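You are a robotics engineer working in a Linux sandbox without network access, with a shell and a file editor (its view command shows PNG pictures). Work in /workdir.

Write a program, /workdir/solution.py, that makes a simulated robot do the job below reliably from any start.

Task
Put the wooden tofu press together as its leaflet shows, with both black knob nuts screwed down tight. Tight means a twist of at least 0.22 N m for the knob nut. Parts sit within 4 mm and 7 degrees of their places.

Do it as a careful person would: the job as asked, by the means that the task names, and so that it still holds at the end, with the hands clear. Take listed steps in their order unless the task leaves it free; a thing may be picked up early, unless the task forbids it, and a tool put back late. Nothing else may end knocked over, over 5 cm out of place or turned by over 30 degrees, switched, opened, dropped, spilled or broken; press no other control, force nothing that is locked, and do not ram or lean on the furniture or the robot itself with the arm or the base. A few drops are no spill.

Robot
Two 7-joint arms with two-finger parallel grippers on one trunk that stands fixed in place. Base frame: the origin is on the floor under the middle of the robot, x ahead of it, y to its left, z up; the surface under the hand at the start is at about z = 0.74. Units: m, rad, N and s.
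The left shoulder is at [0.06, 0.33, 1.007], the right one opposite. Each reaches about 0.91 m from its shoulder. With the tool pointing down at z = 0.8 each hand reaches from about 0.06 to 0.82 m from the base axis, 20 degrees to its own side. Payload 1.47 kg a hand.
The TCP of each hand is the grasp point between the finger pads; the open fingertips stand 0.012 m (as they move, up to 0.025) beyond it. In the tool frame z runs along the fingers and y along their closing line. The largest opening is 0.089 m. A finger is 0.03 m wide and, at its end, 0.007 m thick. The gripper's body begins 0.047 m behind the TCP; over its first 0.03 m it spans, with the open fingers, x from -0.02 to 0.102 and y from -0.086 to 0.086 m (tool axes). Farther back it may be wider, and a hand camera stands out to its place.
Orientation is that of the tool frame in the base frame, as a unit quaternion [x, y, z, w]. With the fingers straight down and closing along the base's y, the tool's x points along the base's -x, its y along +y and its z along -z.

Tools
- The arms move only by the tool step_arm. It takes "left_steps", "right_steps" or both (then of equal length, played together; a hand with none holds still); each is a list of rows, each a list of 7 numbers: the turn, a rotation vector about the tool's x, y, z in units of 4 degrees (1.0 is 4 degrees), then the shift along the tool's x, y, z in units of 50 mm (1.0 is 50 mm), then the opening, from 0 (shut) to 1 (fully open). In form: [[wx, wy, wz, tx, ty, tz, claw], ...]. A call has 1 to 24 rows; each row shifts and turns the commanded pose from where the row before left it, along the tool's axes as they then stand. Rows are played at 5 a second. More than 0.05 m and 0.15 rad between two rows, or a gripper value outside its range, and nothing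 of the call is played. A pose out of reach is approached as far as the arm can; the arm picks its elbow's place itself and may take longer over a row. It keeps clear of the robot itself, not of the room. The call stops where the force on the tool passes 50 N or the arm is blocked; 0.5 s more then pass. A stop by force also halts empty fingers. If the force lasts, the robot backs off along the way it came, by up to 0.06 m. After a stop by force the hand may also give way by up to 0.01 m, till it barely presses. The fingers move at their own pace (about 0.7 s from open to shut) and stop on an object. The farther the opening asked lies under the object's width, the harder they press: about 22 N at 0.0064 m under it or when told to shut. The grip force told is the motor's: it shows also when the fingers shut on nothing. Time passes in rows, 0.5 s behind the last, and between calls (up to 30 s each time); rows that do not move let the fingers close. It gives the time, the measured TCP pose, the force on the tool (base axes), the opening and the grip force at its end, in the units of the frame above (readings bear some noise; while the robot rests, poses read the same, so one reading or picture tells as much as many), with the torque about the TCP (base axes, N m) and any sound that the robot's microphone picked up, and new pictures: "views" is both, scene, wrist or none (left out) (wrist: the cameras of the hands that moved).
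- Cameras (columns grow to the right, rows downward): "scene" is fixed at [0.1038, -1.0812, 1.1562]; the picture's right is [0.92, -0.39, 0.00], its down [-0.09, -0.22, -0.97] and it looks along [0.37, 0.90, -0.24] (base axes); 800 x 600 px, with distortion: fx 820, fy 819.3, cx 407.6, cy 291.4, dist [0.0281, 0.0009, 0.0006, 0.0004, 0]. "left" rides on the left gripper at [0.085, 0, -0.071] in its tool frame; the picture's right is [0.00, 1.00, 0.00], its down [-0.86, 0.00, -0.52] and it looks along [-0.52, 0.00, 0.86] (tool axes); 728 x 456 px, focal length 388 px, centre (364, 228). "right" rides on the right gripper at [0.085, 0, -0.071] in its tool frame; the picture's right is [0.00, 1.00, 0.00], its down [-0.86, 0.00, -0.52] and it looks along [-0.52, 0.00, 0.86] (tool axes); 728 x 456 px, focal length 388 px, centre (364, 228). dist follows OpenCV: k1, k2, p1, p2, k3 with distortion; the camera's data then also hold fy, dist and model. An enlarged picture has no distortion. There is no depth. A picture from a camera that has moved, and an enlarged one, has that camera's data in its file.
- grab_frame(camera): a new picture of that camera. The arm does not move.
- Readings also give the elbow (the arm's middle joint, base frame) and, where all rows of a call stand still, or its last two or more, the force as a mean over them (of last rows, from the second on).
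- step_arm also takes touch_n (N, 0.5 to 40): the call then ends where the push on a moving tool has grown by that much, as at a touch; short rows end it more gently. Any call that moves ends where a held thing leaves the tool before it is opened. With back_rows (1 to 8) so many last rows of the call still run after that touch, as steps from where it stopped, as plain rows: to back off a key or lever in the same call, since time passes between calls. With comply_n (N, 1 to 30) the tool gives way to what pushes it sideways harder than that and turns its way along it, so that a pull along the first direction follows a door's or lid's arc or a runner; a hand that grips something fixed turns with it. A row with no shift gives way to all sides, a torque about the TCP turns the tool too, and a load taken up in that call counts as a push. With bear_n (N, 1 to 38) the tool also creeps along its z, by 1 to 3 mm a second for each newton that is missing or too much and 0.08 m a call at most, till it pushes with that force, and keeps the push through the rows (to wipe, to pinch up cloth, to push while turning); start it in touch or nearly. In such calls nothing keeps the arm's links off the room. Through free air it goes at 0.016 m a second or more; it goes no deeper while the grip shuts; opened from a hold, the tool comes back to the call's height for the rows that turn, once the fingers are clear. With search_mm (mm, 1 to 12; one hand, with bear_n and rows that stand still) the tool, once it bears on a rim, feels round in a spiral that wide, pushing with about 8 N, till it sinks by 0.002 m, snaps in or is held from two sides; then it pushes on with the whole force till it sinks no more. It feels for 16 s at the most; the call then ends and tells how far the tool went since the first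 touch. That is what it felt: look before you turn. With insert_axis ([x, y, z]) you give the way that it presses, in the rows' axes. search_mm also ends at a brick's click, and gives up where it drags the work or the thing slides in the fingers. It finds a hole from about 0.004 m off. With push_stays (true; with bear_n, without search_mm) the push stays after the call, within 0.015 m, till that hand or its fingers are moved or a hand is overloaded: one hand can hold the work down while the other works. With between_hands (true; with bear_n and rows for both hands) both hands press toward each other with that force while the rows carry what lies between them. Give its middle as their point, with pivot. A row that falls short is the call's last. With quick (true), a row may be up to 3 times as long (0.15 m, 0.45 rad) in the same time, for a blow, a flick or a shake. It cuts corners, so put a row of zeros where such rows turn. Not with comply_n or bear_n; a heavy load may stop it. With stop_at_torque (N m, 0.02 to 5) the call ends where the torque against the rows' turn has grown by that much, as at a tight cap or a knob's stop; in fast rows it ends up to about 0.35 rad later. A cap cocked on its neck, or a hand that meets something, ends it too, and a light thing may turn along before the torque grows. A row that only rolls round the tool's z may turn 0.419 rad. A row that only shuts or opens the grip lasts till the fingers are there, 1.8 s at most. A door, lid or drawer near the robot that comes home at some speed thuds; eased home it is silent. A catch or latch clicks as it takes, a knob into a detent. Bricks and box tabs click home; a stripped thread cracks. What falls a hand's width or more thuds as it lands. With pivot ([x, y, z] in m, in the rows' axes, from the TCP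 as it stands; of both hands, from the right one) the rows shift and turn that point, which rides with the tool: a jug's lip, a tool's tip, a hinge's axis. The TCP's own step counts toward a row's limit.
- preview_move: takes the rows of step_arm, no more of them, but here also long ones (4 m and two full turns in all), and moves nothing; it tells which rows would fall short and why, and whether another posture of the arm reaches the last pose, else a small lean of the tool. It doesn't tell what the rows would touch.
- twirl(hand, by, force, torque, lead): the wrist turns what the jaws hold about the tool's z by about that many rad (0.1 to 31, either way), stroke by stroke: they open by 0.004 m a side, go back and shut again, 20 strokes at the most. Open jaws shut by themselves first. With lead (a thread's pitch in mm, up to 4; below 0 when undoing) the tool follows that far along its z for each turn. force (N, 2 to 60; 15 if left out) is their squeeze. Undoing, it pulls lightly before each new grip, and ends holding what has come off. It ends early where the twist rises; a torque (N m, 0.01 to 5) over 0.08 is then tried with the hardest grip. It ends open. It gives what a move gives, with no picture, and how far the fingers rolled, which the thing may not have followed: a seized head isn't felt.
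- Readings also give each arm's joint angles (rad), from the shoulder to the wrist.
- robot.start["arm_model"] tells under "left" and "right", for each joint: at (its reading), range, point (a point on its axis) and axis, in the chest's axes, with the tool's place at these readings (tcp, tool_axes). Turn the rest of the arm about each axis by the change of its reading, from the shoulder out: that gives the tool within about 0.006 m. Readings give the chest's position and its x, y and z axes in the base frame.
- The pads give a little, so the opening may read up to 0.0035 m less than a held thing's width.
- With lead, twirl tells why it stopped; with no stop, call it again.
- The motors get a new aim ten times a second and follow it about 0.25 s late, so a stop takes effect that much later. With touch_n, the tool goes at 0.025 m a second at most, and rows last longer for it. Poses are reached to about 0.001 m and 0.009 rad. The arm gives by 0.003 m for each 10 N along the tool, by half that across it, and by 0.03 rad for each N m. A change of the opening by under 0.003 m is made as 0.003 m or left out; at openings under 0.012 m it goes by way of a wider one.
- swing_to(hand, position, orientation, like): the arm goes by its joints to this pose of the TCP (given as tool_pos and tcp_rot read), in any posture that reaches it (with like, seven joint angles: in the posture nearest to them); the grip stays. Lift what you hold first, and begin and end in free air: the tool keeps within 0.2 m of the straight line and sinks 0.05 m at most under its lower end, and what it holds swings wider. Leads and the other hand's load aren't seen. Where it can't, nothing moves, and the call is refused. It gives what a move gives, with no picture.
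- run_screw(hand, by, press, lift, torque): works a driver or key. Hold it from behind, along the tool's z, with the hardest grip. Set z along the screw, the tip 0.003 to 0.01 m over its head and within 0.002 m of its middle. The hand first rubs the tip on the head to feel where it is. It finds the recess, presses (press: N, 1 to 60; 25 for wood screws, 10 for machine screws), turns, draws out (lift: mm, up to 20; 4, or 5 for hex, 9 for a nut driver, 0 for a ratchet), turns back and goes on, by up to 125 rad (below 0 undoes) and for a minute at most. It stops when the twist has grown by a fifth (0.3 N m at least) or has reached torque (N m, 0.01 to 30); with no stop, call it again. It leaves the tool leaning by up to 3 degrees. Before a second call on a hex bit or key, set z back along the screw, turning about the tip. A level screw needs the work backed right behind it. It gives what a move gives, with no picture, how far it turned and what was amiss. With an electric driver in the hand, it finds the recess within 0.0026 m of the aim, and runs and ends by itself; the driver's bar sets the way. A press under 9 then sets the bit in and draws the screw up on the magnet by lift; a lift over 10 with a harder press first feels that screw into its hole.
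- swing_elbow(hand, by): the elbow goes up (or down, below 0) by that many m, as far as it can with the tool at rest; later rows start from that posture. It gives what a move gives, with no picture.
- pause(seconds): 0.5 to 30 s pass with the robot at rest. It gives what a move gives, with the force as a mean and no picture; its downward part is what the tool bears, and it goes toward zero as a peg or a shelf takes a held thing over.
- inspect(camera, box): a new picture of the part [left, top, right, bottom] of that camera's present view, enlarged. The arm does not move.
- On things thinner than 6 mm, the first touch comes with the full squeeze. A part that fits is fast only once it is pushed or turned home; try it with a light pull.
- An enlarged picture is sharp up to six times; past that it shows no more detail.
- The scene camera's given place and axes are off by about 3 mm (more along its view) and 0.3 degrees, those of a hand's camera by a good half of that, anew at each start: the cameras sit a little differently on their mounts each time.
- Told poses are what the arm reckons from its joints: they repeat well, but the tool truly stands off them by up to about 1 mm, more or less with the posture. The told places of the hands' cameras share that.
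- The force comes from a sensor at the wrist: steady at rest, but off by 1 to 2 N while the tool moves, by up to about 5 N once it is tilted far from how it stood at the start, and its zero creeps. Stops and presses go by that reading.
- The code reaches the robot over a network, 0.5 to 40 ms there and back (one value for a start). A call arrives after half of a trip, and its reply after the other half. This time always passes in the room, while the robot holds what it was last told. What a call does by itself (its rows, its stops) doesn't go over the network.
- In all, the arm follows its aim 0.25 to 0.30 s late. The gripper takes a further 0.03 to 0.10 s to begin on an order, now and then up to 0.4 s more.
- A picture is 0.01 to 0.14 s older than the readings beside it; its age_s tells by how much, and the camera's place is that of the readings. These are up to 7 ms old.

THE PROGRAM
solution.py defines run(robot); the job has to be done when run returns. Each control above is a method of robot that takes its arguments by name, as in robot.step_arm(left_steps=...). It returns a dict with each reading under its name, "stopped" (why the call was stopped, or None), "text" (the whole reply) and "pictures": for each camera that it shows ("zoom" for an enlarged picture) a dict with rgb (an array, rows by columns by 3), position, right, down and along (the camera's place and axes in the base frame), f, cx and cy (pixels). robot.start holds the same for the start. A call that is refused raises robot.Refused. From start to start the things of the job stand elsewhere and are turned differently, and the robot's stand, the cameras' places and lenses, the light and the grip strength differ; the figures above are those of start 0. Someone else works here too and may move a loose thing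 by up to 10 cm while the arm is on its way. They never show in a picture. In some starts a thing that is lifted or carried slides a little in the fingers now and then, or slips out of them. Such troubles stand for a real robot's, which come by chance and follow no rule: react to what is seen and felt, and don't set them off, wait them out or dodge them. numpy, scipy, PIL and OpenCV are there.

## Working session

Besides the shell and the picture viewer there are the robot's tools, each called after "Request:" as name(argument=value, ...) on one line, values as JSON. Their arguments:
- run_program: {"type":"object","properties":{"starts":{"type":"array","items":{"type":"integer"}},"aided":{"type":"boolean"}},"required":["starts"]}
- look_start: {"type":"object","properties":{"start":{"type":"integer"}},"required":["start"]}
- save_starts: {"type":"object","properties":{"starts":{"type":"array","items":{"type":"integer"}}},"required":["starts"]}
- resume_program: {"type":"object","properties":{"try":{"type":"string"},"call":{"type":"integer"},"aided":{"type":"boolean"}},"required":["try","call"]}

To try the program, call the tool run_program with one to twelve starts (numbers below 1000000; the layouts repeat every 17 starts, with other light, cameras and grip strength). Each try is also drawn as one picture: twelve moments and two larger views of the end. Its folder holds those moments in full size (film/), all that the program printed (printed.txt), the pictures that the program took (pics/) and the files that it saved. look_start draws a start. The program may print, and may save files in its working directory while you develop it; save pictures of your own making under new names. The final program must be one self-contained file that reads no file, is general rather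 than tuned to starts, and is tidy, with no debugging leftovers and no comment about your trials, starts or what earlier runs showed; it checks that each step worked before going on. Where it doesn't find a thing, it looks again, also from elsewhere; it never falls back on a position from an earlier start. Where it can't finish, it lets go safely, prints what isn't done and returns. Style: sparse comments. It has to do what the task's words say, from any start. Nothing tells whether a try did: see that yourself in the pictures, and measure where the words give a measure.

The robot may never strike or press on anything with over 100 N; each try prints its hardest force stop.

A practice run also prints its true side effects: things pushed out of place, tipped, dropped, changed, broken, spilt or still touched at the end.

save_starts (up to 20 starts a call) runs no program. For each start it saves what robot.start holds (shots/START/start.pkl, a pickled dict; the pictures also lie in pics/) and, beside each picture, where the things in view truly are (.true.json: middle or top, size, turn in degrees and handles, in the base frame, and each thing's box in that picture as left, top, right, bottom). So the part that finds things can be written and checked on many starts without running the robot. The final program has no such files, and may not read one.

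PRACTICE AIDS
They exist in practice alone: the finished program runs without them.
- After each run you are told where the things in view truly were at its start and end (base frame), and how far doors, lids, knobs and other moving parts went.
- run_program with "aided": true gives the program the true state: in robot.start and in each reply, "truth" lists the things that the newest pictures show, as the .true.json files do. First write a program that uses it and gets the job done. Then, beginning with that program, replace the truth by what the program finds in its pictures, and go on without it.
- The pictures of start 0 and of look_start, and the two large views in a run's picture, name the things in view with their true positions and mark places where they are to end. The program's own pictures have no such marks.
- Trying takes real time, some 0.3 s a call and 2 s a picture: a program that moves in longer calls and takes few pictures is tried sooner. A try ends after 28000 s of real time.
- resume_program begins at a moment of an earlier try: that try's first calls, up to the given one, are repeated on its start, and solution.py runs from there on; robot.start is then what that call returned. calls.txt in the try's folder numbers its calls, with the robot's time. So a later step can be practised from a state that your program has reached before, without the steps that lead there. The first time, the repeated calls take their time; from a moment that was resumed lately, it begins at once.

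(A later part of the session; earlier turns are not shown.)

```bash
cd /workdir; ls; ls src dev runs; wc -l src/*.py; cat src/a_geometry.py src/b_parts.py
```

```text
__pycache__
dev
pics
runs
shots
solution.py
src
start0
dev:
build.sh
bundle.py
common.py
crop.py
det.py
det2.py
edges.py
fix13.pkl
grid.py
hooks.py
lay0.png
lay1.png
lay2.png
lay3.png
lay4.png
lay5.png
layouts.py
log.sh
m.png
m2.png
meas.py
mont.py
mount.py
plan0.py
resid.py
show.py
stats.py
survey_job.py
t1.py
top.py
truth.py
x.py
xlib.py

runs:
002_start0
003_start0
004_start0
005_start13
006_start0
007_start7
008_start10
008_start11
008_start14
008_start4
009_start0
010_start0
011_start0
012_start0
013_start0
014_start0
015_start0
016_start0
017_start0

src:
a_geometry.py
b_parts.py
c_fit.py
d_find.py
e_hand.py
f_plan.py
g_scene.py
h_job.py
  185 src/a_geometry.py
  233 src/b_parts.py
  121 src/c_fit.py
  165 src/d_find.py
  128 src/e_hand.py
  167 src/f_plan.py
  132 src/g_scene.py
  355 src/h_job.py
 1486 total
"""Puts the wooden tofu press together as its leaflet shows and tightens both knob nuts."""
import copy
import itertools
from collections import namedtuple
from functools import lru_cache

import cv2
import numpy as np
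from scipy import fft, ndimage
from scipy.optimize import least_squares
from scipy.spatial import ConvexHull
from scipy.spatial.transform import Rotation

MM = 1e-3
DEG = np.pi / 180
TABLE = 0.74
X, Y, Z = np.eye(3)
norm = np.linalg.norm


class Trouble(Exception):
    pass


class Dropped(Trouble):
    pass


# ---------------------------------------------------------------- poses

def turn(vector):
    return cv2.Rodrigues(np.asarray(vector, float))[0]


def turn_vector(R):
    return Rotation.from_matrix(R).as_rotvec()


def pose(p=(0, 0, 0), R=np.eye(3)):
    T = np.eye(4)
    T[:3, :3], T[:3, 3] = R, p
    return T


def flat_pose(x, y, yaw, z=TABLE):
    return pose((x, y, z), turn(Z * yaw))


def inv(T):
    return pose(-T[:3, :3].T @ T[:3, 3], T[:3, :3].T)


def apply(T, P):
    return np.asarray(P) @ T[:3, :3].T + T[:3, 3]


def shifted(T, by):
    return pose(T[:3, 3] + by, T[:3, :3])


def nudge(six):
    return pose(six[:3], turn(six[3:]))


def yaw_of(T):
    return np.arctan2(T[1, 0], T[0, 0])


def wrap(angle):
    return (angle + np.pi) % (2 * np.pi) - np.pi


def unit(v):
    return v / (norm(v, axis=-1, keepdims=True) + 1e-12)


def dot(a, b):
    return (a * b).sum(-1)


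def between(A, B, step=0.035, turn_step=0.1):
    """Even steps from pose A, which is left out, to pose B."""
    shift, spin = B[:3, 3] - A[:3, 3], turn_vector(B[:3, :3] @ A[:3, :3].T)
    n = int(max(norm(shift) / step, norm(spin) / turn_step)) + 1
    return [pose(A[:3, 3] + s * shift, turn(s * spin) @ A[:3, :3]) for s in np.arange(1, n + 1) / n]


def swung(T, point, vector):
    """T turned about an axis through the point."""
    R = turn(vector)
    return pose(point - R @ point, R) @ T


def apart(A, B):
    """Distance and angle between two poses."""
    return norm(A[:3, 3] - B[:3, 3]), norm(turn_vector(A[:3, :3].T @ B[:3, :3]))


# ---------------------------------------------------------------- shapes

def rect(hx, hy, z, x=0, y=0):
    return np.array([(x - hx, y - hy, z), (x + hx, y - hy, z), (x + hx, y + hy, z), (x - hx, y + hy, z)], float)


def circle(r, z, x=0, y=0, n=24, lobes=0.0):
    a = np.arange(n) * 2 * np.pi / n
    r = r + lobes * np.cos(6 * a)
    return np.stack([x + r * np.cos(a), y + r * np.sin(a), np.full(n, float(z))], 1)


class Shape:
    """Convex solids and the edges that a picture shows of them. Built in mm, kept in m."""

    def __init__(self, pitch=2.0, grain=4.0):
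        self.pitch, self.grain = pitch, grain * MM
        self.solids, self.corners, self.tubes = [], [], []
        self.points, self.tangents, self.skin = np.zeros((0, 3)), np.zeros((0, 3)), np.zeros((0, 3))

    def solid(self, *corners):
        corners = np.vstack(corners) * MM
        hull = ConvexHull(corners)
        self.solids.append(np.unique(hull.equations.round(7), axis=0))
        self.corners.append(corners)
        skin = []
        for a, b, c in corners[hull.simplices]:
            n = int(max(norm(b - a), norm(c - a), norm(c - b)) / (0.75 * self.grain)) + 1
            i, j = np.nonzero(np.add.outer(np.arange(n + 1), np.arange(n + 1)) <= n)
            skin.append(a + np.outer(i / n, b - a) + np.outer(j / n, c - a))
        skin = np.vstack([corners, *skin])
        self.skin = np.vstack([self.skin, skin[np.unique((skin / self.grain).round(), axis=0, return_index=True)[1]]])

    def box(self, hx, hy, z0, z1, x=0, y=0):
        self.solid(rect(hx, hy, z0, x, y), rect(hx, hy, z1, x, y))

    def tube(self, r, z0, z1, x=0, y=0):
        self.solid(circle(r, z0, x, y), circle(r, z1, x, y))
        self.tubes.append(np.array([r, z0, z1, x, y]) * MM)

    def line(self, a, b):
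        a, b = np.array(a, float), np.array(b, float)
        n = max(1, round(norm(b - a) / self.pitch))
        self.points = np.vstack([self.points, (a + np.outer((np.arange(n) + 0.5) / n, b - a)) * MM])
        self.tangents = np.vstack([self.tangents, np.tile(unit(b - a), (n, 1))])

    def loop(self, corners):
        for a, b in zip(corners, np.roll(corners, -1, 0)):
            self.line(a, b)

    def ring(self, *args, **kwargs):
        points = circle(*args, **kwargs)
        self.points = np.vstack([self.points, points * MM])
        self.tangents = np.vstack([self.tangents, unit(np.roll(points, -1, 0) - np.roll(points, 1, 0))])

    def posts(self, hx, hy, z0, z1):
        for a, b in zip(rect(hx, hy, z0), rect(hx, hy, z1)):
            self.line(a, b)

    def edges(self, eye):
        """Edge points and their directions, with the outlines of round parts as seen from eye."""
        points, tangents = [self.points], [self.tangents]
        for r, z0, z1, x, y in self.tubes:
            away = np.hypot(eye[0] - x, eye[1] - y)
            if away > 1.5 * r:
                z = np.arange(z0 + MM, z1 - MM, self.pitch * MM)
                for side in (-1, 1):
                    a = np.arctan2(eye[1] - y, eye[0] - x) + side * np.arccos(r / away)
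                    points.append(np.outer(z, Z) + (x + r * np.cos(a), y + r * np.sin(a), 0))
                    tangents.append(np.tile(Z, (len(z), 1)))
        return np.vstack(points), np.vstack(tangents)

    def holds(self, points, grown):
        return any(((points @ faces[:, :3].T + faces[:, 3]).max(1) < grown).any() for faces in self.solids)

    def hides(self, eye, points, grown):
        """Which of the points the solids, grown by so much, hide from eye."""
        hidden = np.zeros(len(points), bool)
        rays = points - eye
        for faces in self.solids:
            outside = faces[:, :3] @ eye + faces[:, 3] - grown
            rate = rays @ faces[:, :3].T
            rate[np.abs(rate) < 1e-9] = 1e-9
            at = -outside / rate
            hidden |= np.where(rate < 0, at, 0).max(1) < np.minimum(np.where(rate > 0, at, 1).min(1), 1)
        return hidden

# The parts: origin in the middle of the underside, x along the part, z up.
BASE_TOP, SLOT_FLOOR, POCKET_FLOOR, ROD_TOP = 23, 13, 19, 143
SLOT_Y, GROOVE_X, ROD_X = 36, 65, 105
BAR_TOP, THREAD_PITCH = 122, 1.25
LEAFLET_LEAN = 31 * DEG


def base_shape():
    s = Shape(3)
    s.box(125, 60, 0, SLOT_FLOOR)
    s.box(56, 26, 0, POCKET_FLOOR)
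    s.loop(rect(125, 60, BASE_TOP))
    s.loop(rect(57, 27, BASE_TOP))
    s.posts(125, 60, 2, BASE_TOP)
    for k in (-1, 1):
        s.box(19.75, 60, 0, BASE_TOP, x=k * 105.25)
        s.box(125, 8, 0, BASE_TOP, y=k * 52)
        s.box(34, 28, 0, BASE_TOP, x=k * 91)
        s.box(57, 0.5, 0, BASE_TOP, y=k * 27.5)
        s.loop(rect(85.5, 8, BASE_TOP, y=k * (SLOT_Y + 0.1)))
        s.tube(4, BASE_TOP, ROD_TOP - 2, x=k * ROD_X)
        s.ring(3, ROD_TOP, x=k * ROD_X, n=16)
        s.solid(circle(4, ROD_TOP - 2, x=k * ROD_X), circle(3, ROD_TOP, x=k * ROD_X))
    return s


def drain_shape():
    s = Shape(2.5)
    s.box(55.5, 25.5, 0, 13)
    s.loop(rect(55.5, 25.5, 1))
    s.posts(55.5, 25.5, 2, 17)
    for i in range(-3, 4):
        s.box(5, 25.5, 13, 18, x=i * 16.7)
        s.loop(rect(4.6, 25.5, 18, x=i * 16.7))
    return s


def side_shape():
    """The grooves are in the face toward +y."""
    s = Shape(2.5)
    s.box(85, 4, 0, 62, y=-2)
    s.box(58.5, 6, 0, 62)
    s.line((-85, -6, 62), (85, -6, 62))
    s.line((-58, 6, 62), (58, 6, 62))
    s.loop(rect(85, 6, 1.5))
    s.posts(85, 6, 2, 62)
    for k in (-1, 1):
        s.box(6.75, 6, 0, 62, x=k * 78.25)
        s.line((k * 85, -6, 62), (k * 85, 6, 62))
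        s.line((k * 72, 6, 62), (k * 85, 6, 62))
        s.line((k * 59, 2, 62), (k * 71, 2, 62))
        for x, top in ((59.5, 58), (70.5, 72)):
            s.line((k * x, 6, 2), (k * x, 6, 59))
            s.line((k * top, 2, 62), (k * top, 6, 62))
    return s


def end_shape():
    s = Shape()
    s.solid(rect(32.3, 3.8, 0), rect(33.5, 5, 1.5), rect(33.5, 5, 50.5), rect(32.3, 3.8, 52))
    for z, shoulder in ((0, 1.5), (52, 50.5)):
        s.loop(rect(32.3, 3.8, z))
        s.loop(rect(33.5, 5, shoulder))
    s.posts(33.5, 5, 2, 50)
    return s


def lid_shape():
    s = Shape()
    s.box(58.5, 28.5, 0, 10)
    s.box(24, 11, 10, 40)
    s.tube(5, 40, 50)
    s.solid(circle(5, 50), circle(3, 54))
    s.loop(rect(58.5, 28.5, 10))
    s.loop(rect(58.5, 28.5, 1.2))
    s.loop(rect(23.7, 10.7, 39.6))
    s.posts(23.7, 10.7, 11, 39)
    s.posts(58.5, 28.5, 2, 10)
    s.ring(3, 54, n=12)
    return s


def block_shape():
    s = Shape(1.5)
    s.tube(19, 0, 26)
    for z, lip in ((0.6, 0), (25.4, 26)):
        s.ring(19, z, n=60)
        s.ring(7.1, lip)
        s.ring(5.6, abs(lip - 1.5))
    return s


def sleeve_shape():
    s = Shape()
    s.tube(10, 0, 81)
    for z, lip in ((0.6, 0), (80.4, 81)):
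        s.ring(10, z, n=40)
        s.ring(5.4, lip)
    return s


def bar_shape():
    s = Shape(3)
    s.box(122, 15, 0, 18)
    s.posts(121.8, 14.8, 1, 17)
    for z in (0.2, 17.8):
        s.loop(rect(121.8, 14.8, z))
    for z, k in itertools.product((0, 18), (-1, 1)):
        s.ring(5, z, x=k * ROD_X, n=20)
    return s


def nut_shape():
    """A knob with six lobes, one of them toward +x, on a boss."""
    s = Shape(1.5)
    s.solid(circle(15.3, 6), circle(15.3, 17), circle(14.4, 18))
    for k in range(3):
        s.solid(np.vstack([rect(16.7, 2, 6), rect(16.7, 2, 17)]) @ turn(Z * k * np.pi / 3).T)
    s.tube(11, 0, 6)
    s.ring(15.3, 18, n=72, lobes=0.85)
    s.ring(16.2, 17, n=72, lobes=0.9)
    s.ring(16.2, 7, n=72, lobes=0.9)
    s.ring(4.25, 18, lobes=0.25)
    return s


def leaflet_shape():
    """The sheet's lower outline and its brown picture. Origin in the middle of the lower edge; it leans toward +y."""
    s = Shape(3)
    lean = turn(X * (np.pi / 2 - LEAFLET_LEAN)).T
    s.loop(rect(70.5, 33, 0, x=127.5, y=46) @ lean)
    for k in (-1, 1):
        s.line(k * 213 * X, k * 110 * X)
        s.line(k * 213 * X, (k * 213, 100, 0) @ lean)
    return s


def leaflet_bulk():
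    s = Shape()
    for y in range(0, 170, 10):
        s.corners.append(rect(215, 5, (y + 10) / np.tan(LEAFLET_LEAN), y=y + 5) * MM)
    return s


def rack_shape():
    """What the drying rack hides of a board that stands in it."""
    s = Shape(grain=50)
    s.box(95, 30, 0, 15)
    return s


def finger_tip(gap):
    return np.interp(gap, (0, 0.018, 0.036, 0.053, 0.07, 0.089), (0.0248, 0.025, 0.0242, 0.022, 0.0183, 0.012))


@lru_cache(None)
def fingers_shape(gap):
    s = Shape(grain=50)
    half, tip = gap / 2 / MM, finger_tip(gap) / MM
    for k in (-1, 1):
        s.box(15, 3.5, tip - 40, tip, y=k * (half + 3.5))
        s.box(15, 7, tip - 70, tip - 9, y=k * (half + 7))
    return s


@lru_cache(None)
def hand_shape(width, gap):
    """All that a hand takes up while its fingers go between gap and width."""
    s = Shape(grain=3)
    inner, outer, tip = width / 2 / MM + 3, gap / 2 / MM, finger_tip(width) / MM
    for k, (thick, z0, z1) in itertools.product((-1, 1), ((7, tip - 9, tip), (13, -12, tip - 9), (17, -30, -12))):
        s.box(15, (outer + thick - inner) / 2, z0, z1, y=k * (outer + thick + inner) / 2)
    s.grain = 6 * MM
    knuckle = 60 + 0.6 * outer
    for k in (-1, 1):
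        s.solid(rect(9, 7, -28, y=k * (outer + 10)), rect(9, 15, -55, y=k * (knuckle - 15)),
                rect(9, 15, -85, y=k * (knuckle - 15)))
    s.solid(rect(24, 50, -47), rect(24, 50, -70), rect(38, 50, -100))
    s.box(12, 17, -113, -76, x=-45)
    s.box(18, 19, -98, -61, x=91)
    s.box(25, 10, -120, -90, x=55)
    s.grain = 20 * MM
    s.solid(circle(52, -100, n=12), circle(62, -300, n=12))
    return s


def about(axis, degrees, middle=0.0):
    """A turn of a part about the point so many mm above its origin."""
    return swung(np.eye(4), middle * MM * Z, axis * degrees * DEG)


class Kind:
    """What is known of a part.

    floor: how high above the table it is laid out; body: half sizes and middle height of the box that the fingers
    take; pinches: the axes that they may close along; twins: poses that look and fit the same; seats: its places on
    the base; mouth: how far above its seat it first meets the press; rim: a touch farther than this from its middle
    means that it has landed on the rim there.
    """

    def __init__(self, name, shape, colour, count=1, floor=0, body=(0, 0, 0, 0), pinches=(Y,), folds=2, flips=False,
                 seats=(), mouth=0, rim=(np.inf, np.inf)):
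        self.name, self.shape, self.colour, self.count, self.floor = name, shape, colour, count, floor * MM
        self.half, self.middle, self.pinches = np.array(body[:3]) * MM, body[3] * MM * Z, pinches
        self.folds, self.round, self.mouth, self.rim = folds, folds > 6, mouth * MM, np.r_[rim, np.inf] * MM
        self.twins = [about(Z, 360 * k / folds) @ about(X, flip, body[3])
                      for k in range(folds) for flip in ((0, 180) if flips else (0,))]
        self.seats = [flat_pose(x * MM, y * MM, yaw * DEG, z * MM) for x, y, z, yaw in seats]


WOOD, DARK_WOOD, PALE_WOOD = (0.42, -0.01, -0.1), (0.33, -0.05, -0.42), (0.33, 0.04, 0.12)
WHITE, BLACK = (0.02, 0, 0.25), (-0.03, -0.01, -0.5)
BASE = Kind('base', base_shape(), WOOD)
DRAIN = Kind('drain board', drain_shape(), DARK_WOOD, body=(55.5, 25.5, 9, 9), pinches=(Y, Z),
             seats=[(0, 0, POCKET_FLOOR, 0)], mouth=4, rim=(28, 14))
SIDE = Kind('side board', side_shape(), PALE_WOOD, 2, floor=8, body=(85, 6, 31, 31), pinches=(Y, Z), folds=1,
            seats=[(0, -SLOT_Y, SLOT_FLOOR, 0), (0, SLOT_Y, SLOT_FLOOR, 180)], mouth=10, rim=(35, np.inf))
END = Kind('end board', end_shape(), PALE_WOOD, 2, floor=8, body=(33.5, 5, 26, 26), pinches=(Y, X, Z), flips=True,
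           seats=[(k * GROOVE_X, 0, BASE_TOP, 90) for k in (-1, 1)], mouth=52, rim=(12, np.inf))
LID = Kind('lid', lid_shape(), WOOD, body=(24, 11, 15, 25), pinches=(Y, X), seats=[(0, 0, 37, 0)], mouth=38,
           rim=(30, 15))
BLOCK = Kind('pressing block', block_shape(), DARK_WOOD, body=(19, 19, 13, 13), folds=24, flips=True,
             seats=[(0, 0, 77, 0)], mouth=14)
SLEEVE = Kind('sleeve', sleeve_shape(), WHITE, 2, floor=10, body=(10, 10, 40.5, 40.5), folds=24, flips=True,
              seats=[(k * ROD_X, 0, BASE_TOP, 0) for k in (-1, 1)], mouth=120)
BAR = Kind('cross bar', bar_shape(), DARK_WOOD, body=(122, 15, 9, 9), pinches=(Y, Z), flips=True,
           seats=[(0, 0, 104, 0)], mouth=39)
NUT = Kind('knob nut', nut_shape(), BLACK, 2, body=(17, 15.4, 6, 12), pinches=(Y, X), folds=6,
           seats=[(k * ROD_X, 0, 130, 0) for k in (-1, 1)], mouth=13)
LEAFLET = Kind('leaflet', leaflet_shape(), None, folds=1)
LEAFLET_BULK, RACK = leaflet_bulk(), rack_shape()
STEPS = (DRAIN, SIDE, END, LID, BLOCK, SLEEVE, BAR, NUT)
```

```bash
cd /workdir; cat src/c_fit.py src/d_find.py
```

```text
# ---------------------------------------------------------------- fitting shapes to pictures

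MOUNT = pose((0.085, 0, -0.071), np.array([(0, 1, 0), (-0.85617, 0, -0.51669), (-0.51669, 0, 0.85617)]).T)
WIDTH, HEIGHT = 728, 456
Fit = namedtuple('Fit', 'T score seen')


class View:
    """A picture from a hand's camera."""

    def __init__(self, picture, hand):
        self.hand, self.rgb = hand, picture['rgb']
        self.f, self.centre = picture['f'], np.array([picture['cx'] - 0.5, picture['cy'] - 0.5])
        U, _, Vt = np.linalg.svd(np.stack([picture['right'], picture['down'], picture['along']], 1))
        self.tool = pose(picture['position'], U @ Vt) @ inv(MOUNT)
        self.fingers = fingers_shape(round(hand.gap, 3))
        self.blurs = {}

    @property
    def camera(self):
        return self.tool @ self.hand.camera_fix @ MOUNT

    def from_tool(self):
        """The same picture with the tool's frame for the world."""
        view = copy.copy(self)
        view.tool = np.eye(4)
        return view

    def project(self, points):
        local = apply(inv(self.camera), points)
        depth = np.maximum(local[..., 2], 0.01)
        return self.centre + self.f * local[..., :2] / depth[..., None], depth

    def blurred(self, sigma):
        sigma = 2 ** (round(2 * np.log2(max(sigma, 1))) / 2)
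        if sigma not in self.blurs:
            self.blurs[sigma] = cv2.GaussianBlur(np.log(self.rgb.astype(np.float32) + 25), (0, 0), sigma)
        return self.blurs[sigma], sigma

    def shows(self, points, others=()):
        pixels, _ = self.project(points)
        shown = np.all((pixels > 3) & (pixels < np.array(self.rgb.shape[1::-1]) - 4), 1)
        for shape, T, grown in [(self.fingers, self.tool, 1.5 * MM)] + [(s, T, -0.3 * MM) for s, T in others]:
            local = inv(T)
            shown[shown] = ~shape.hides(apply(local, self.camera[:3, 3]), apply(local, points[shown]), grown)
        return shown


def sample(image, pixels):
    pixels = np.asarray(pixels, np.float32)
    return cv2.remap(image, pixels[..., 0], pixels[..., 1], cv2.INTER_LINEAR, borderMode=cv2.BORDER_REPLICATE)


def visible_edges(view, shape, T, others):
    points, tangents = shape.edges(apply(inv(T), view.camera[:3, 3]))
    shown = view.shows(apply(T, points), [(shape, T), *others])
    return points[shown], tangents[shown]


def edge_matches(view, T, points, tangents, reach, sharp):
    """Colour steps within reach of each edge point: offsets, strengths and how a nudge of T changes them."""
    pixels, depth = view.project(apply(T, points))
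    along = (view.project(apply(T, points + 1e-4 * tangents))[0] - pixels) / 1e-4
    scale = view.f / depth
    keep = norm(along, axis=1) > 0.25 * scale
    if not keep.any():
        return None
    points, pixels, along, scale = points[keep], pixels[keep], unit(along[keep]), scale[keep]
    normal = along[:, ::-1] * (1, -1)
    span, n = np.maximum(reach * scale, 3), 32 if sharp else 16
    image, sigma = view.blurred(1 if sharp else np.median(span) / 7)
    steps = np.arange(-n, n + 1) / n
    line = pixels[:, None] + normal[:, None] * (span[:, None] * steps)[..., None]
    colour = sum(sample(image, line + (along * k * 0.5 * MM * scale[:, None])[:, None]) for k in (-1, 0, 1)) / 3
    slope = norm(colour[:, 2:] - colour[:, :-2], axis=2) * (0.5 * n * max(sigma, 1.3) / span)[:, None]
    before, here, after = slope[:, :-2], slope[:, 1:-1], slope[:, 2:]
    peak = (here > before) & (here >= after)
    part = np.where(peak, 0.5 * (before - after) / np.minimum(before - 2 * here + after, -1e-9), 0)
    offsets = (steps[2:-2] + part / n) * (span / scale)[:, None]
    strengths = peak * here ** 2 / (here ** 2 + 0.04 ** 2)
    best = np.argsort(-strengths, axis=1)[:, :6]
    moves = [view.project(apply(T @ nudge(1e-5 * e), points))[0] - pixels for e in np.eye(6)]
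    rates = np.stack([(move * normal).sum(1) / scale for move in moves], 1) / 1e-5
    return np.take_along_axis(offsets, best, 1), np.take_along_axis(strengths, best, 1), rates, 1 / scale


def fit(shape, T, views, others, loose, reaches=(5, 2.5, 1.2), scan=0, guess=None):
    """The pose near T that lays the shape's edges on those in the pictures.

    loose: spread of T in its own axes. reaches: how far each round looks for edges, in mm. scan: a further round
    tries shifts of up to so many mm, which tells the shape's edges from others that run beside them.
    """
    start, loose, T = T, np.array(loose), T if guess is None else guess
    rounds = [(reach, False) for reach in reaches] + [(scan, True), (0.7, False), (0.35, False)] * (scan > 0)
    for reach, wide in rounds:
        reach *= MM
        found = [edge_matches(v, T, *visible_edges(v, shape, T, others), reach, wide) for v in views]
        found = [f for f in found if f is not None]
        if not found:
            return Fit(start, 0.0, 0)
        offsets, strengths, rates, pixel = map(np.concatenate, zip(*found))
        rates = rates * loose
        so_far = np.r_[(inv(start) @ T)[:3, 3], turn_vector(start[:3, :3].T @ T[:3, :3])] / loose
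        tries, sigmas = np.zeros((1, 6)), reach * np.array([0.6, 0.5, 0.4, 0.3, 0.25, 0.2, 0.2])
        if wide:
            ways = np.vstack([np.linalg.svd(rates.T @ rates)[2], np.eye(6)])
            ways /= np.abs(ways @ rates.T).max(1, keepdims=True) + 1e-9
            tries = np.vstack([tries, *(ways * by for by in np.arange(0.25 * MM - reach, reach, 0.5 * MM))])
            tries, sigmas = tries[norm(tries + so_far, axis=1) < norm(so_far) + 5], np.array([0.4, 0.3, 0.2, 0.2]) * MM
        for sigma in sigmas:
            sigma = np.maximum(sigma, 0.6 * pixel)
            w = strengths * np.exp(-0.5 * np.square((offsets - (tries @ rates.T)[..., None]) / sigma[:, None]))
            total = w.sum(2)
            target = (w * offsets).sum(2) / (total + 1e-9)
            trust = total / (total + 0.3) / (2 * sigma) ** 2
            weight = rates.T @ (rates * trust[..., None]) + np.eye(6)
            tries = np.linalg.solve(weight, ((trust * target) @ rates - so_far)[..., None])[..., 0]
        best = tries[np.argmax(np.log(w.max(2) + 0.3).sum(1) / 4 - np.square(tries + so_far).sum(1) / 2)]
        T = T @ nudge(best * loose)
    near = np.abs(offsets - (rates @ best)[:, None]) < np.maximum(reach / 2, 0.8 * pixel)[:, None]
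    return Fit(T, float((strengths * near).max(1).mean()), len(offsets))
# ---------------------------------------------------------------- searching the table

class Grid:
    """A patch of the table, seen from straight above: rows along x, columns along y."""

    def __init__(self, x0, x1, y0, y1, step=2 * MM):
        self.corner, self.step = np.array([x0, y0]), step
        self.size = (int((x1 - x0) / step), int((y1 - y0) / step))

    def points(self, z):
        xy = np.moveaxis(np.indices(self.size), 0, -1) * self.step + self.corner
        return np.dstack([xy, np.full(self.size, z)])

    def cells(self, points):
        cells = np.rint((points[..., :2] - self.corner) / self.step).astype(int)
        return np.clip(cells[..., 0], 0, self.size[0] - 1), np.clip(cells[..., 1], 0, self.size[1] - 1)

    def warp(self, view, z, others=(), grown=0):
        """The picture laid on the level z, and where it holds."""
        pixels, depth = view.project(self.points(z))
        image = view.blurred(0.5 * self.step * view.f / np.median(depth))[0]
        covered = cover(view, [(view.fingers, view.tool)], 14 * view.f / 388) | cover(view, others, grown)
        covered[:2], covered[-2:], covered[:, :2], covered[:, -2:] = 1, 1, 1, 1
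        return sample(image, pixels), (sample(covered, pixels) == 0) & (depth > 0.02)


def cover(view, shapes, grown):
    mask = np.zeros(view.rgb.shape[:2], np.uint8)
    for shape, T in shapes:
        for corners in shape.corners:
            outline = cv2.convexHull(view.project(apply(T, corners))[0].clip(-9999, 9999).astype(np.int32))
            cv2.fillConvexPoly(mask, outline, 1)
            cv2.polylines(mask, [outline], True, 1, int(2 * grown) + 1)
    return mask


WORK = Grid(0.24, 1.0, -0.54, 0.62)


def tints(colours):
    r, g, b = np.moveaxis(colours, -1, 0)
    return np.stack([r - b, g - (r + b) / 2, (r + g + b) / 3], -1)


def table_tint(views):
    """The table's colour in one camera: the commonest near-grey on its top."""
    patch = Grid(0.38, 0.76, -0.33, 0.42, 0.01)
    seen = np.vstack([tints(image[valid]) for image, valid in (patch.warp(v, TABLE) for v in views)])
    seen = seen[np.abs(seen[:, 0]) < 0.2]
    return np.median(seen[norm(seen[:, :2] - np.median(seen[:, :2], 0), axis=1) < 0.05], 0)


def likeness(tint, colour):
    spread = (0.17, 0.05, 0.45) if colour[0] > 0.1 else (0.09, 0.05, 0.4)
    return np.exp(-0.5 * np.square((tint - colour) / spread).sum(-1)).astype(np.float32)


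def top_points(shape, T):
    """Points on the shape's upper skin that lie clear of its edges."""
    eye = apply(inv(T), T[:3, 3] + 2 * Z)
    points = shape.skin[~shape.hides(eye, shape.skin + 0.5 * MM * unit(eye), 0.2 * MM)]
    clear = norm(points[:, None] - shape.edges(eye)[0][None], axis=2).min(1) > 1.2 * MM
    return apply(T, points[clear])


def colour_match(kind, T, views, others):
    found, top = [0.0], top_points(kind.shape, T)
    for view in views:
        points = top[view.shows(top, [(kind.shape, T), *others])]
        if len(points) > 0.3 * len(top):
            tint = tints(sample(view.blurred(1)[0], view.project(points)[0][None])[0]) - view.hand.table_tint
            found.append(likeness(tint, kind.colour).mean())
    return float(np.mean(sorted(found)[len(found) // 2:]))


def bare_round(shape, T, views, others):
    """The share of the shape's surroundings that is bare table or a green holder."""
    found = [0.0]
    for view in views:
        scale = view.f / view.project(T[:3, 3])[1]
        ring = cover(view, [(shape, T)], 8 * MM * scale) > cover(view, [(shape, T)], 3 * MM * scale)
        if ring.sum() > 200:
            ring &= cover(view, [(view.fingers, view.tool), *others], 3) == 0
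            red, green, _ = (tints(view.blurred(1)[0][ring]) - view.hand.table_tint).T
            found += list((np.abs(red) < 0.16) & (np.abs(green) < 0.05) | (red < 0.05) & (green > 0.05))
    return float(np.mean(found))


class Search:
    """Slides a shape's level edges over the pictures, laid on the heights of those edges."""

    def __init__(self, views, grid, others=()):
        self.views, self.grid, self.others, self.levels = views, grid, others, {}
        self.padded = [fft.next_fast_len(n + 70) for n in grid.size]

    def level(self, z):
        key = round(z / (2 * MM))
        if key not in self.levels:
            edges, count, seen = 0, 0, []
            for view in self.views:
                image, valid = self.grid.warp(view, key * 2 * MM, self.others, 1)
                valid = ndimage.binary_erosion(valid)
                slope = np.gradient(image, axis=0) + 1j * np.gradient(image, axis=1)
                edges = edges + valid * np.square(slope).sum(2) / (np.square(np.abs(slope)).sum(2) + 0.06 ** 2)
                count = count + valid
                seen.append((tints(image) - view.hand.table_tint, valid))
            count = count + 0.3
            self.levels[key] = fft.fft2((edges / count).astype(np.complex64), self.padded), seen, count
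        return self.levels[key]

    def spectrum(self, points, values):
        plane = np.zeros(self.padded, np.complex64)
        at = points[:, :2] / self.grid.step
        low = np.floor(at).astype(int)
        for corner in itertools.product((0, 1), repeat=2):
            share = np.prod(1 - np.abs(at - low - corner), 1)
            np.add.at(plane, tuple(((low + corner) % self.padded).T), values * share)
        return np.conj(fft.fft2(plane))

    def best(self, kind, rest, yaws, count):
        """The likeliest poses among rest, turned by one of the yaws and slid along the table."""
        eye = apply(inv(rest), rest[:3, 3] + 2 * Z)
        points, tangents = kind.shape.edges(eye)
        shown = ~kind.shape.hides(eye, points, -0.05 * MM)
        points, tangents = apply(rest, points[shown]), tangents[shown] @ rest[:3, :3].T
        left = np.abs(tangents[:, 2]) < 0.3
        layers = []
        while left.any() and len(layers) < (1 if kind.colour else 3):
            near = (np.abs(points[:, 2, None] - points[:, 2]) < 2 * MM) & left
            layers.append(near[np.argmax(left * near.sum(1) * (1 + 20 * (points[:, 2] - rest[2, 3])))])
            left &= ~layers[-1]
        levels = [self.level(points[layer, 2].mean()) for layer in layers]
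        if kind.colour:
            face = top_points(kind.shape, rest)
            face = face[face[:, 2] > points[layers[0], 2].mean() - 3 * MM]
            _, seen, number = levels[0]
            colour = fft.fft2(sum(likeness(tint, kind.colour) * valid for tint, valid in seen) / number, self.padded)
        top, top_yaw = np.full(self.grid.size, -1.0), np.zeros(self.grid.size)
        for yaw in yaws:
            R = turn(Z * yaw)
            along = tangents @ R.T
            across = -np.square(along[:, 0] + 1j * along[:, 1]) / np.sum(layers)
            total = sum(level[0] * self.spectrum(points[k] @ R.T, across[k]) for level, k in zip(levels, layers))
            if kind.colour and len(face):
                total = total + 0.5 * colour * self.spectrum(face @ R.T, 1 / len(face))
            score = fft.ifft2(total).real[:self.grid.size[0], :self.grid.size[1]]
            top_yaw[score > top] = yaw
            top = np.maximum(top, score)
        peaks = np.argwhere(top == ndimage.maximum_filter(top, 9))
        peaks = peaks[np.argsort(-top[tuple(peaks.T)])[:count]]
        return [(top[i, j], flat_pose(*(self.grid.corner + self.grid.step * np.array([i, j])), top_yaw[i, j], 0) @ rest)
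                for i, j in peaks]


def yaw_range(kind, upright=True):
    size = np.abs(kind.shape.points[:, :2] if upright else kind.shape.points).max()
    whole = 2 * np.pi / (kind.folds if upright else 1)
    return np.linspace(0, whole, 1 if kind.round and upright else int(whole * size / (4 * MM)) + 2, endpoint=False)


def resting(T, sway=1.5 * MM, tilt=0.002):
    """Spread of a pose that is free to slide and turn on the table, in its own axes."""
    up = np.abs(T[2, :3])
    return np.r_[np.where(up > 0.7, sway, 0.02), np.where(up > 0.7, 0.5, tilt)]
```

```bash
cd /workdir; cat src/e_hand.py src/f_plan.py
```

```text
# ---------------------------------------------------------------- the arms

WIDEST, GUARD = 0.0887, 10
WRIST_BACK, WRIST_OFFSET, REACH, ROLL, STEEPEST = 0.2468, 0.076, 0.642, 2.7, 56 * DEG


class Hand:
    def __init__(self, robot, side):
        self.robot, self.side, start = robot, side, robot.start
        model = start['arm_model'][side]
        self.shoulder = np.array(start['chest position']) + np.array(model['point'][0]) @ np.array(start['chest axes'])
        self.outward = np.sign(model['point'][0][1])
        self.spin = np.sign(np.dot(model['axis'][6], model['tool_axes'][2]))
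        self.camera_fix, self.bias, self.table_tint = np.eye(4), np.zeros(3), np.zeros(3)
        self.opening, self.load, self.grip, self.parked = WIDEST, None, None, True
        self.read(start)

    def read(self, reply):
        told = {key[len(self.side) + 1:]: value for key, value in reply.items() if key.startswith(self.side)}
        self.T = pose(told['tool_pos'] + self.bias, Rotation.from_quat(told['tcp_rot']).as_matrix())
        self.gap, self.joints = told['finger_gap'], told['joint angles']
        self.force, self.torque = np.array(told.get('mean force', told['force'])), np.array(told['ft_torque'])

    def wrist(self, T):
        """For tool poses: the wrist as seen from the shoulder, the way that it offsets the tool, and the roll."""
        ahead, camera = T[..., :3, 2], T[..., :3, 0]
        back = T[..., :3, 3] - WRIST_BACK * ahead - self.shoulder
        out = unit(back * (1, 1, 0))
        out = unit(out - dot(out, ahead)[..., None] * ahead)
        return back - WRIST_OFFSET * out, out, np.arctan2(dot(np.cross(out, camera), ahead), dot(out, camera))

    def strain(self, T):
        """How awkward tool poses are for this arm; infinite where it can't take them."""
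        wrist, _, roll = self.wrist(T)
        reach, tilt = norm(wrist, axis=-1), np.arccos(np.clip(-T[..., 2, 2], -1, 1))
        cost = (np.square(tilt / (30 * DEG)) + np.square(np.maximum(reach - 0.6, 0) / 0.028)
                + np.square(np.maximum(np.abs(roll) - 2, 0) / 0.5) + np.square(np.maximum(0.3 - reach, 0) / 0.05))
        across = np.maximum(-self.outward * T[..., 1, 3] - 0.1, 0)
        able = (reach < REACH) & (np.abs(roll) < ROLL) & (tilt < STEEPEST)
        return np.where(able, cost + np.square(across / 0.15), np.inf)

    def within_reach(self, T):
        wrist = self.wrist(T)[0]
        over = norm(wrist[:2]) - np.sqrt(max(REACH ** 2 - wrist[2] ** 2, 0.01))
        return shifted(T, -max(over, 0) * unit(wrist * (1, 1, 0)))

    def crossing(self, goal, height, inward):
        """Level way from above the tool to above goal; the last joint never turns past its end."""
        joint = self.spin * self.joints[6]
        first, last = joint + wrap(self.wrist(self.T)[2] - joint), self.wrist(goal)[2]
        shift, tip = goal[:3, 3] - self.T[:3, 3], goal[:3, 2] - self.T[:3, 2]
        n = int(max((norm(shift[:2]) + 2 * inward) / 0.015, (abs(last - first) + norm(tip)) / 0.08)) + 2
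        way = []
        for s in np.linspace(0, 1, n):
            T = np.eye(4)
            T[:3, 3] = (self.T[:3, 3] + s * shift) * (1, 1, 0) + height * Z - inward * min(1, 4 * s, 4 - 4 * s) * X
            T[:3, 2] = unit(self.T[:3, 2] + s * tip)
            T[:3, 0] = turn(T[:3, 2] * (first + s * (last - first))) @ self.wrist(T)[1]
            T[:3, 1] = np.cross(T[:3, 2], T[:3, 0])
            way.append(self.within_reach(T))
        return way

    def skin(self):
        """Points on the hand and its load, in the tool's axes."""
        gaps = [round(gap, 2) for gap in (self.gap, self.gap if self.load else self.opening)]
        skin = hand_shape(min(gaps), max(gaps)).skin[::2]
        return np.vstack([skin, apply(inv(self.grip.T), self.load.kind.shape.skin[::2])]) if self.load else skin

    def play(self, poses, **options):
        """Leads the tool through the poses. Gives why it stopped, or None."""
        steps = [inv(A) @ B for A, B in zip([self.T, *poses], poses)]
        rows = [[*map(float, np.r_[turn_vector(S[:3, :3]) / (4 * DEG), S[:3, 3] / 0.05, self.opening / WIDEST])]
                for S in steps]
        for first in range(0, len(rows), 24):
            reply = self.robot.step_arm(**{self.side + '_steps': rows[first:first + 24]}, **options)
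            self.read(reply)
            if self.load and self.gap < self.grip.width - 5 * MM:
                raise Dropped(f'the {self.load.kind.name} slipped out of the fingers')
            if reply['stopped']:
                return reply['stopped']
        return None

    def follow(self, way, **options):
        poses = [self.T]
        for T, after in zip(way, way[1:] + [None]):
            if after is None or np.greater(apart(poses[-1], after), (0.032, 0.11)).any():
                poses += between(poses[-1], T, 0.04, 0.13)
        stopped = self.play(poses[1:], **options)
        if np.greater(apart(self.T, way[-1]), (5 * MM, 2 * DEG)).any():
            raise Trouble(f'the {self.side} arm did not get through ({stopped})')

    def go(self, T):
        self.follow([T], touch_n=GUARD)

    def feel(self, by, force=5, step=2 * MM):
        """Shifts the tool slowly until it touches something. Gives whether it did."""
        return self.play(between(self.T, shifted(self.T, by), step), touch_n=force) is not None

    def open(self, opening):
        self.opening = float(np.clip(opening, 0, WIDEST))
        self.play([self.T])

    def rest(self, seconds=0.5):
        self.read(self.robot.pause(seconds=seconds))

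    def look(self):
        self.rest()
        view = View(self.robot.grab_frame(camera=self.side)['pictures'][self.side], self)
        self.bias = self.bias + view.tool[:3, 3] - self.T[:3, 3]
        self.T = view.tool
        return view

    def close_ups(self, view):
        """Enlarged pictures of the strip between the fingers, where the view shows the load."""
        held = view.tool @ inv(self.grip.T)
        rows = view.project(apply(held, visible_edges(view, self.load.kind.shape, held, ())[0]))[0][:, 1]
        tops = np.arange(max(rows.min(initial=HEIGHT) - 30, 0), rows.max(initial=0) + 10, HEIGHT // 3)
        boxes = [[WIDTH // 3, top, 2 * WIDTH // 3, top + HEIGHT // 3] for top in
                 sorted({int(min(top, HEIGHT - HEIGHT // 3)) for top in tops})]
        return [View(self.robot.inspect(camera=self.side, box=box)['pictures']['zoom'], self) for box in boxes]

    def facing(self, point, distance, tilt=0.0, roll=0.0):
        """The tool's pose that has the point a little above the middle of the picture, clear of the fingers."""
        out = point - self.shoulder
        R = turn(Z * np.arctan2(out[1], out[0])) @ turn(-Y * tilt) @ np.diag([1.0, -1, -1]) @ turn(Z * roll)
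        return pose(point - R @ apply(MOUNT, distance * unit(np.array([0, -0.15, 1]))), R)


# ---------------------------------------------------------------- planning grips and ways

MAP = Grid(0.1, 1.1, -0.75, 0.8)
MARGINS = ((2, 2, 5.0), (4, 3, 1.6), (8, 4, 0.5), (14, 5, 0.0))  # mm sideways, mm downward, cost
CLUTTER_HEIGHT, LIFT, HOVER, PLAY = 34 * MM, 32 * MM, 10 * MM, 6 * MM
SIXTH = np.pi / 3
Grip = namedtuple('Grip', 'T width gap cost')
Plan = namedtuple('Plan', 'cost hand grip start lean goal')


class Heights:
    """How high things stand on each place of the table, grown by each of the margins."""

    def __init__(self, shapes, clutter):
        top = np.full(MAP.size, TABLE, np.float32)
        for corners in sorted((apply(T, c) for shape, T in shapes for c in shape.corners), key=lambda c: c[:, 2].max()):
            outline = np.rint((corners[:, 1::-1] - MAP.corner[::-1]) / MAP.step * 8).astype(np.int32)
            cv2.fillConvexPoly(top, cv2.convexHull(outline), corners[:, 2].max(), shift=3)
        self.grown = np.stack([cv2.dilate(top, cv2.getStructuringElement(cv2.MORPH_ELLIPSE, (wide + 1,) * 2))
                               + high * MM for wide, high, _ in MARGINS], -1)
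        self.clutter = TABLE + CLUTTER_HEIGHT * clutter

    def cost(self, points):
        """How tight the room is round the points; infinite where they would hit something."""
        cells = MAP.cells(points)
        clear = (points[:, 2, None] > self.grown[cells]).all(0).sum()
        return MARGINS[clear - 1][2] + 4 * (points[:, 2] < self.clutter[cells]).any() if clear else np.inf

    def lack(self, points, margin):
        """How far the points would have to rise to be clear."""
        cells = MAP.cells(points)
        return (np.maximum(self.grown[(*cells, margin)], self.clutter[cells] * (margin == -1)) - points[:, 2]).max()


@lru_cache(None)
def grips(kind):
    """Ways to take a part: the tool's pose in the part's axes, and how poor a hold that is."""
    pad = np.array(list(itertools.product(np.arange(-14, 15, 2), [0], np.arange(-33, 0, 2)))) * MM
    ends = kind.middle + kind.half * np.array(list(itertools.product((-1, 1), repeat=3)))
    found = []
    for pinch, sign, entry, way in itertools.product(kind.pinches, (-1, 1), (X, Y, Z), (-1, 1)):
        if entry @ pinch or (sign < 0 and kind.folds > 1 and not pinch[2]):
            continue
        width, side = round(2 * kind.half @ pinch, 4), np.abs(np.cross(pinch, entry))
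        face = kind.half * (1 - pinch) + pinch
        if kind.folds > 2:
            face[:2] = np.where(pinch[:2], 1, 7.5 * MM if kind is NUT and pinch[1] else 2.5 * MM)
        deepest, room = 2 * kind.half @ entry, face @ side
        depths = [d * MM for d in (7, 10, 13, 18, 24, 32) if d * MM < deepest + 2 * MM]
        shifts = [s * MM for s in (0, 6, -6, 14, -14, 22, -22, 32, -32, 46, -46, 60, -60) if abs(s) * MM < room + 4 * MM]
        for tilt, depth, shift in itertools.product(np.arange(-55, 56, 5) * DEG, depths, shifts):
            ahead = way * entry * np.cos(tilt) + side * np.sin(tilt)
            R = np.stack([np.cross(sign * pinch, ahead), sign * pinch, ahead], 1)
            tip = way * entry * (depth - deepest / 2) + side * shift
            touched = (np.abs(tip + pad @ R.T) <= face).all(1)
            if touched.sum() < 8:
                continue
            patch = pad[touched]
            centre = patch.mean(0)
            T = pose(kind.middle + tip - finger_tip(width) * ahead, R)
            unseen = max(((ends - T[:3, 3]) @ R[:, 0]).max() - 0.078, 0)
            cost = (np.square(6 * MM / norm(patch - centre, axis=1).mean()) + np.square(centre[0] / (7 * MM))
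                    + np.square((tip + R @ centre) @ side / (55 * MM)) + np.square(9 * MM / depth)
                    + min(unseen / (3 * MM), 6) + 2 * (kind is NUT and pinch[0]))
            found.append(Grip(T, width, min(width + 2 * PLAY, WIDEST), cost))
    return found


def leaned(T, lean):
    """The tool's pose leaned sideways about its fingertips, and the way up from there."""
    level = unit(np.cross(T[:3, 1], Z))
    return swung(T, apply(T, 0.02 * Z), level * lean), turn(level * lean) @ Z


def best_plan(kind, T, goals, rise, heights, hands, avoided, bound=np.inf):
    """The best grip that takes a part from pose T to one of the goals, coming down on that from so high."""
    choices = grips(kind)
    G, own = np.array([g.T for g in choices]), np.array([g.cost for g in choices])
    starts = np.array([T @ twin for twin in kind.twins])
    goals, best = np.array(goals), Plan(bound, *[None] * 5)

    def strains(hand, poses, up):
        high = poses.copy()
        high[..., :3, 3] += up
        cost = np.maximum(hand.strain(poses), hand.strain(high)) + np.where(np.abs(poses[..., 2, 1]) > 0.3, np.inf, 0)
        for other, failed in avoided:
            near = norm(poses[..., :3, 3] - failed[:3, 3], axis=-1) < 0.04
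            cost += 3 * ((other is hand) & near & ((poses[..., :3, :3] * failed[:3, :3]).sum((-1, -2)) > 2.85))
        return cost

    def cheapest(costs, poses, skin, most):
        found = (most, None)
        for k in np.argsort(costs):
            if costs[k] >= found[0]:
                break
            found = min(found, (costs[k] + heights.cost(apply(poses[k], skin)), k), key=lambda f: f[0])
        return found

    usable = np.flatnonzero(((starts[:, 2, :3] @ G[:, :3, 2].T).min(0) < -np.cos(STEEPEST))
                            & ((goals[:, 2, :3] @ G[:, :3, 2].T).min(0) < -np.cos(STEEPEST)))
    taking, leaving = starts @ G[usable, None], goals @ G[usable, None]
    for hand in hands:
        leave = strains(hand, leaving, rise * Z)
        for lean, extra in ((0, 0), (4, 3), (-4, 3), (7, 5), (-7, 5)):
            tilt = Rotation.from_rotvec(unit(np.cross(taking[..., :3, 1], Z)).reshape(-1, 3) * lean * DEG)
            tilt = tilt.as_matrix().reshape(taking.shape[:2] + (3, 3))
            poses = taking.copy()
            poses[..., :3, :3] = tilt @ taking[..., :3, :3]
            poses[..., :3, 3] += 0.02 * (taking[..., :3, 2] - poses[..., :3, 2])
            take = strains(hand, poses, LIFT * tilt[..., 2]) + extra
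            least = own[usable] + take.min(1, initial=np.inf) + leave.min(1, initial=np.inf)
            for i in np.argsort(least):
                if least[i] >= best.cost:
                    break
                grip = choices[usable[i]]
                shape = hand_shape(grip.width, grip.gap)
                last, b = cheapest(leave[i], leaving[i], shape.skin, best.cost - grip.cost - take[i].min())
                if b is None:
                    continue
                first, a = cheapest(take[i], poses[i], shape.skin, best.cost - grip.cost - last)
                if a is not None and not shape.holds(apply(inv(grip.T), kind.shape.skin), 1.5 * MM):
                    best = Plan(grip.cost + first + last, hand, grip, starts[a], lean * DEG, goals[b])
    return best if best.hand else None


def best_strokes(T, heights, hands):
    """Hand and grip for turning the nut at T, and the angles about its rod between which that hand can go."""
    angles, best = np.arange(24) * 15, (np.inf, None)
    for grip in grips(NUT):
        tip = apply(grip.T, finger_tip(grip.width) * Z)
        if grip.T[1, 1] < 0.9 or grip.T[2, 2] > -np.cos(41 * DEG) or abs(tip[0]) > MM or grip.cost > best[0]:
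            continue
        poses = np.array([T @ about(Z, angle) @ grip.T for angle in angles])
        room = [heights.cost(apply(P, hand_shape(grip.width, grip.gap).skin)) for P in poses]
        for hand, sixths in itertools.product(hands, (1, 2, 3, 4)):
            costs = hand.strain(poses) + room
            worst = np.max([np.roll(costs, -k) for k in range(4 * sixths + 1)], 0) + grip.cost + 4 / sixths
            if worst.min() < best[0]:
                low = yaw_of(T) + angles[worst.argmin()] * DEG
                best = (worst.min(), (hand, grip, low, low + sixths * SIXTH))
    if best[1] is None:
        raise Trouble('neither hand can turn the knob nut')
    return best[1]


def best_way(hand, goal, heights):
    """Up, across and down to goal, as low as leaves room for the hand and its load."""
    skin = hand.skin()
    low, best = max(hand.T[2, 3], goal[2, 3]), (np.inf, None)
    for inward in (0, 0.07, 0.15):
        height = low
        while height + inward / 2 < min(best[0], 1.2):
            across = hand.crossing(goal, height, inward)
            lack = max(heights.lack(apply(T, skin), -1) for T in across) + 12 * MM
            if lack > MM:
                height += max(min(lack, 0.04), 5 * MM)
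                continue
            up, down = ([hand.within_reach(shifted(T, z * Z)) for z in np.arange(0.01, height - T[2, 3], 0.01)]
                        for T in (hand.T, goal))
            if all(heights.lack(apply(T, skin), 0) < 0 for T in up[2:] + down[2:]):
                best = (height + inward / 2, [up + across[:1], across[1:], down[::-1] + [goal]])
            break
    if best[1] is None:
        raise Trouble(f'no free way for the {hand.side} hand')
    return best[1]
```

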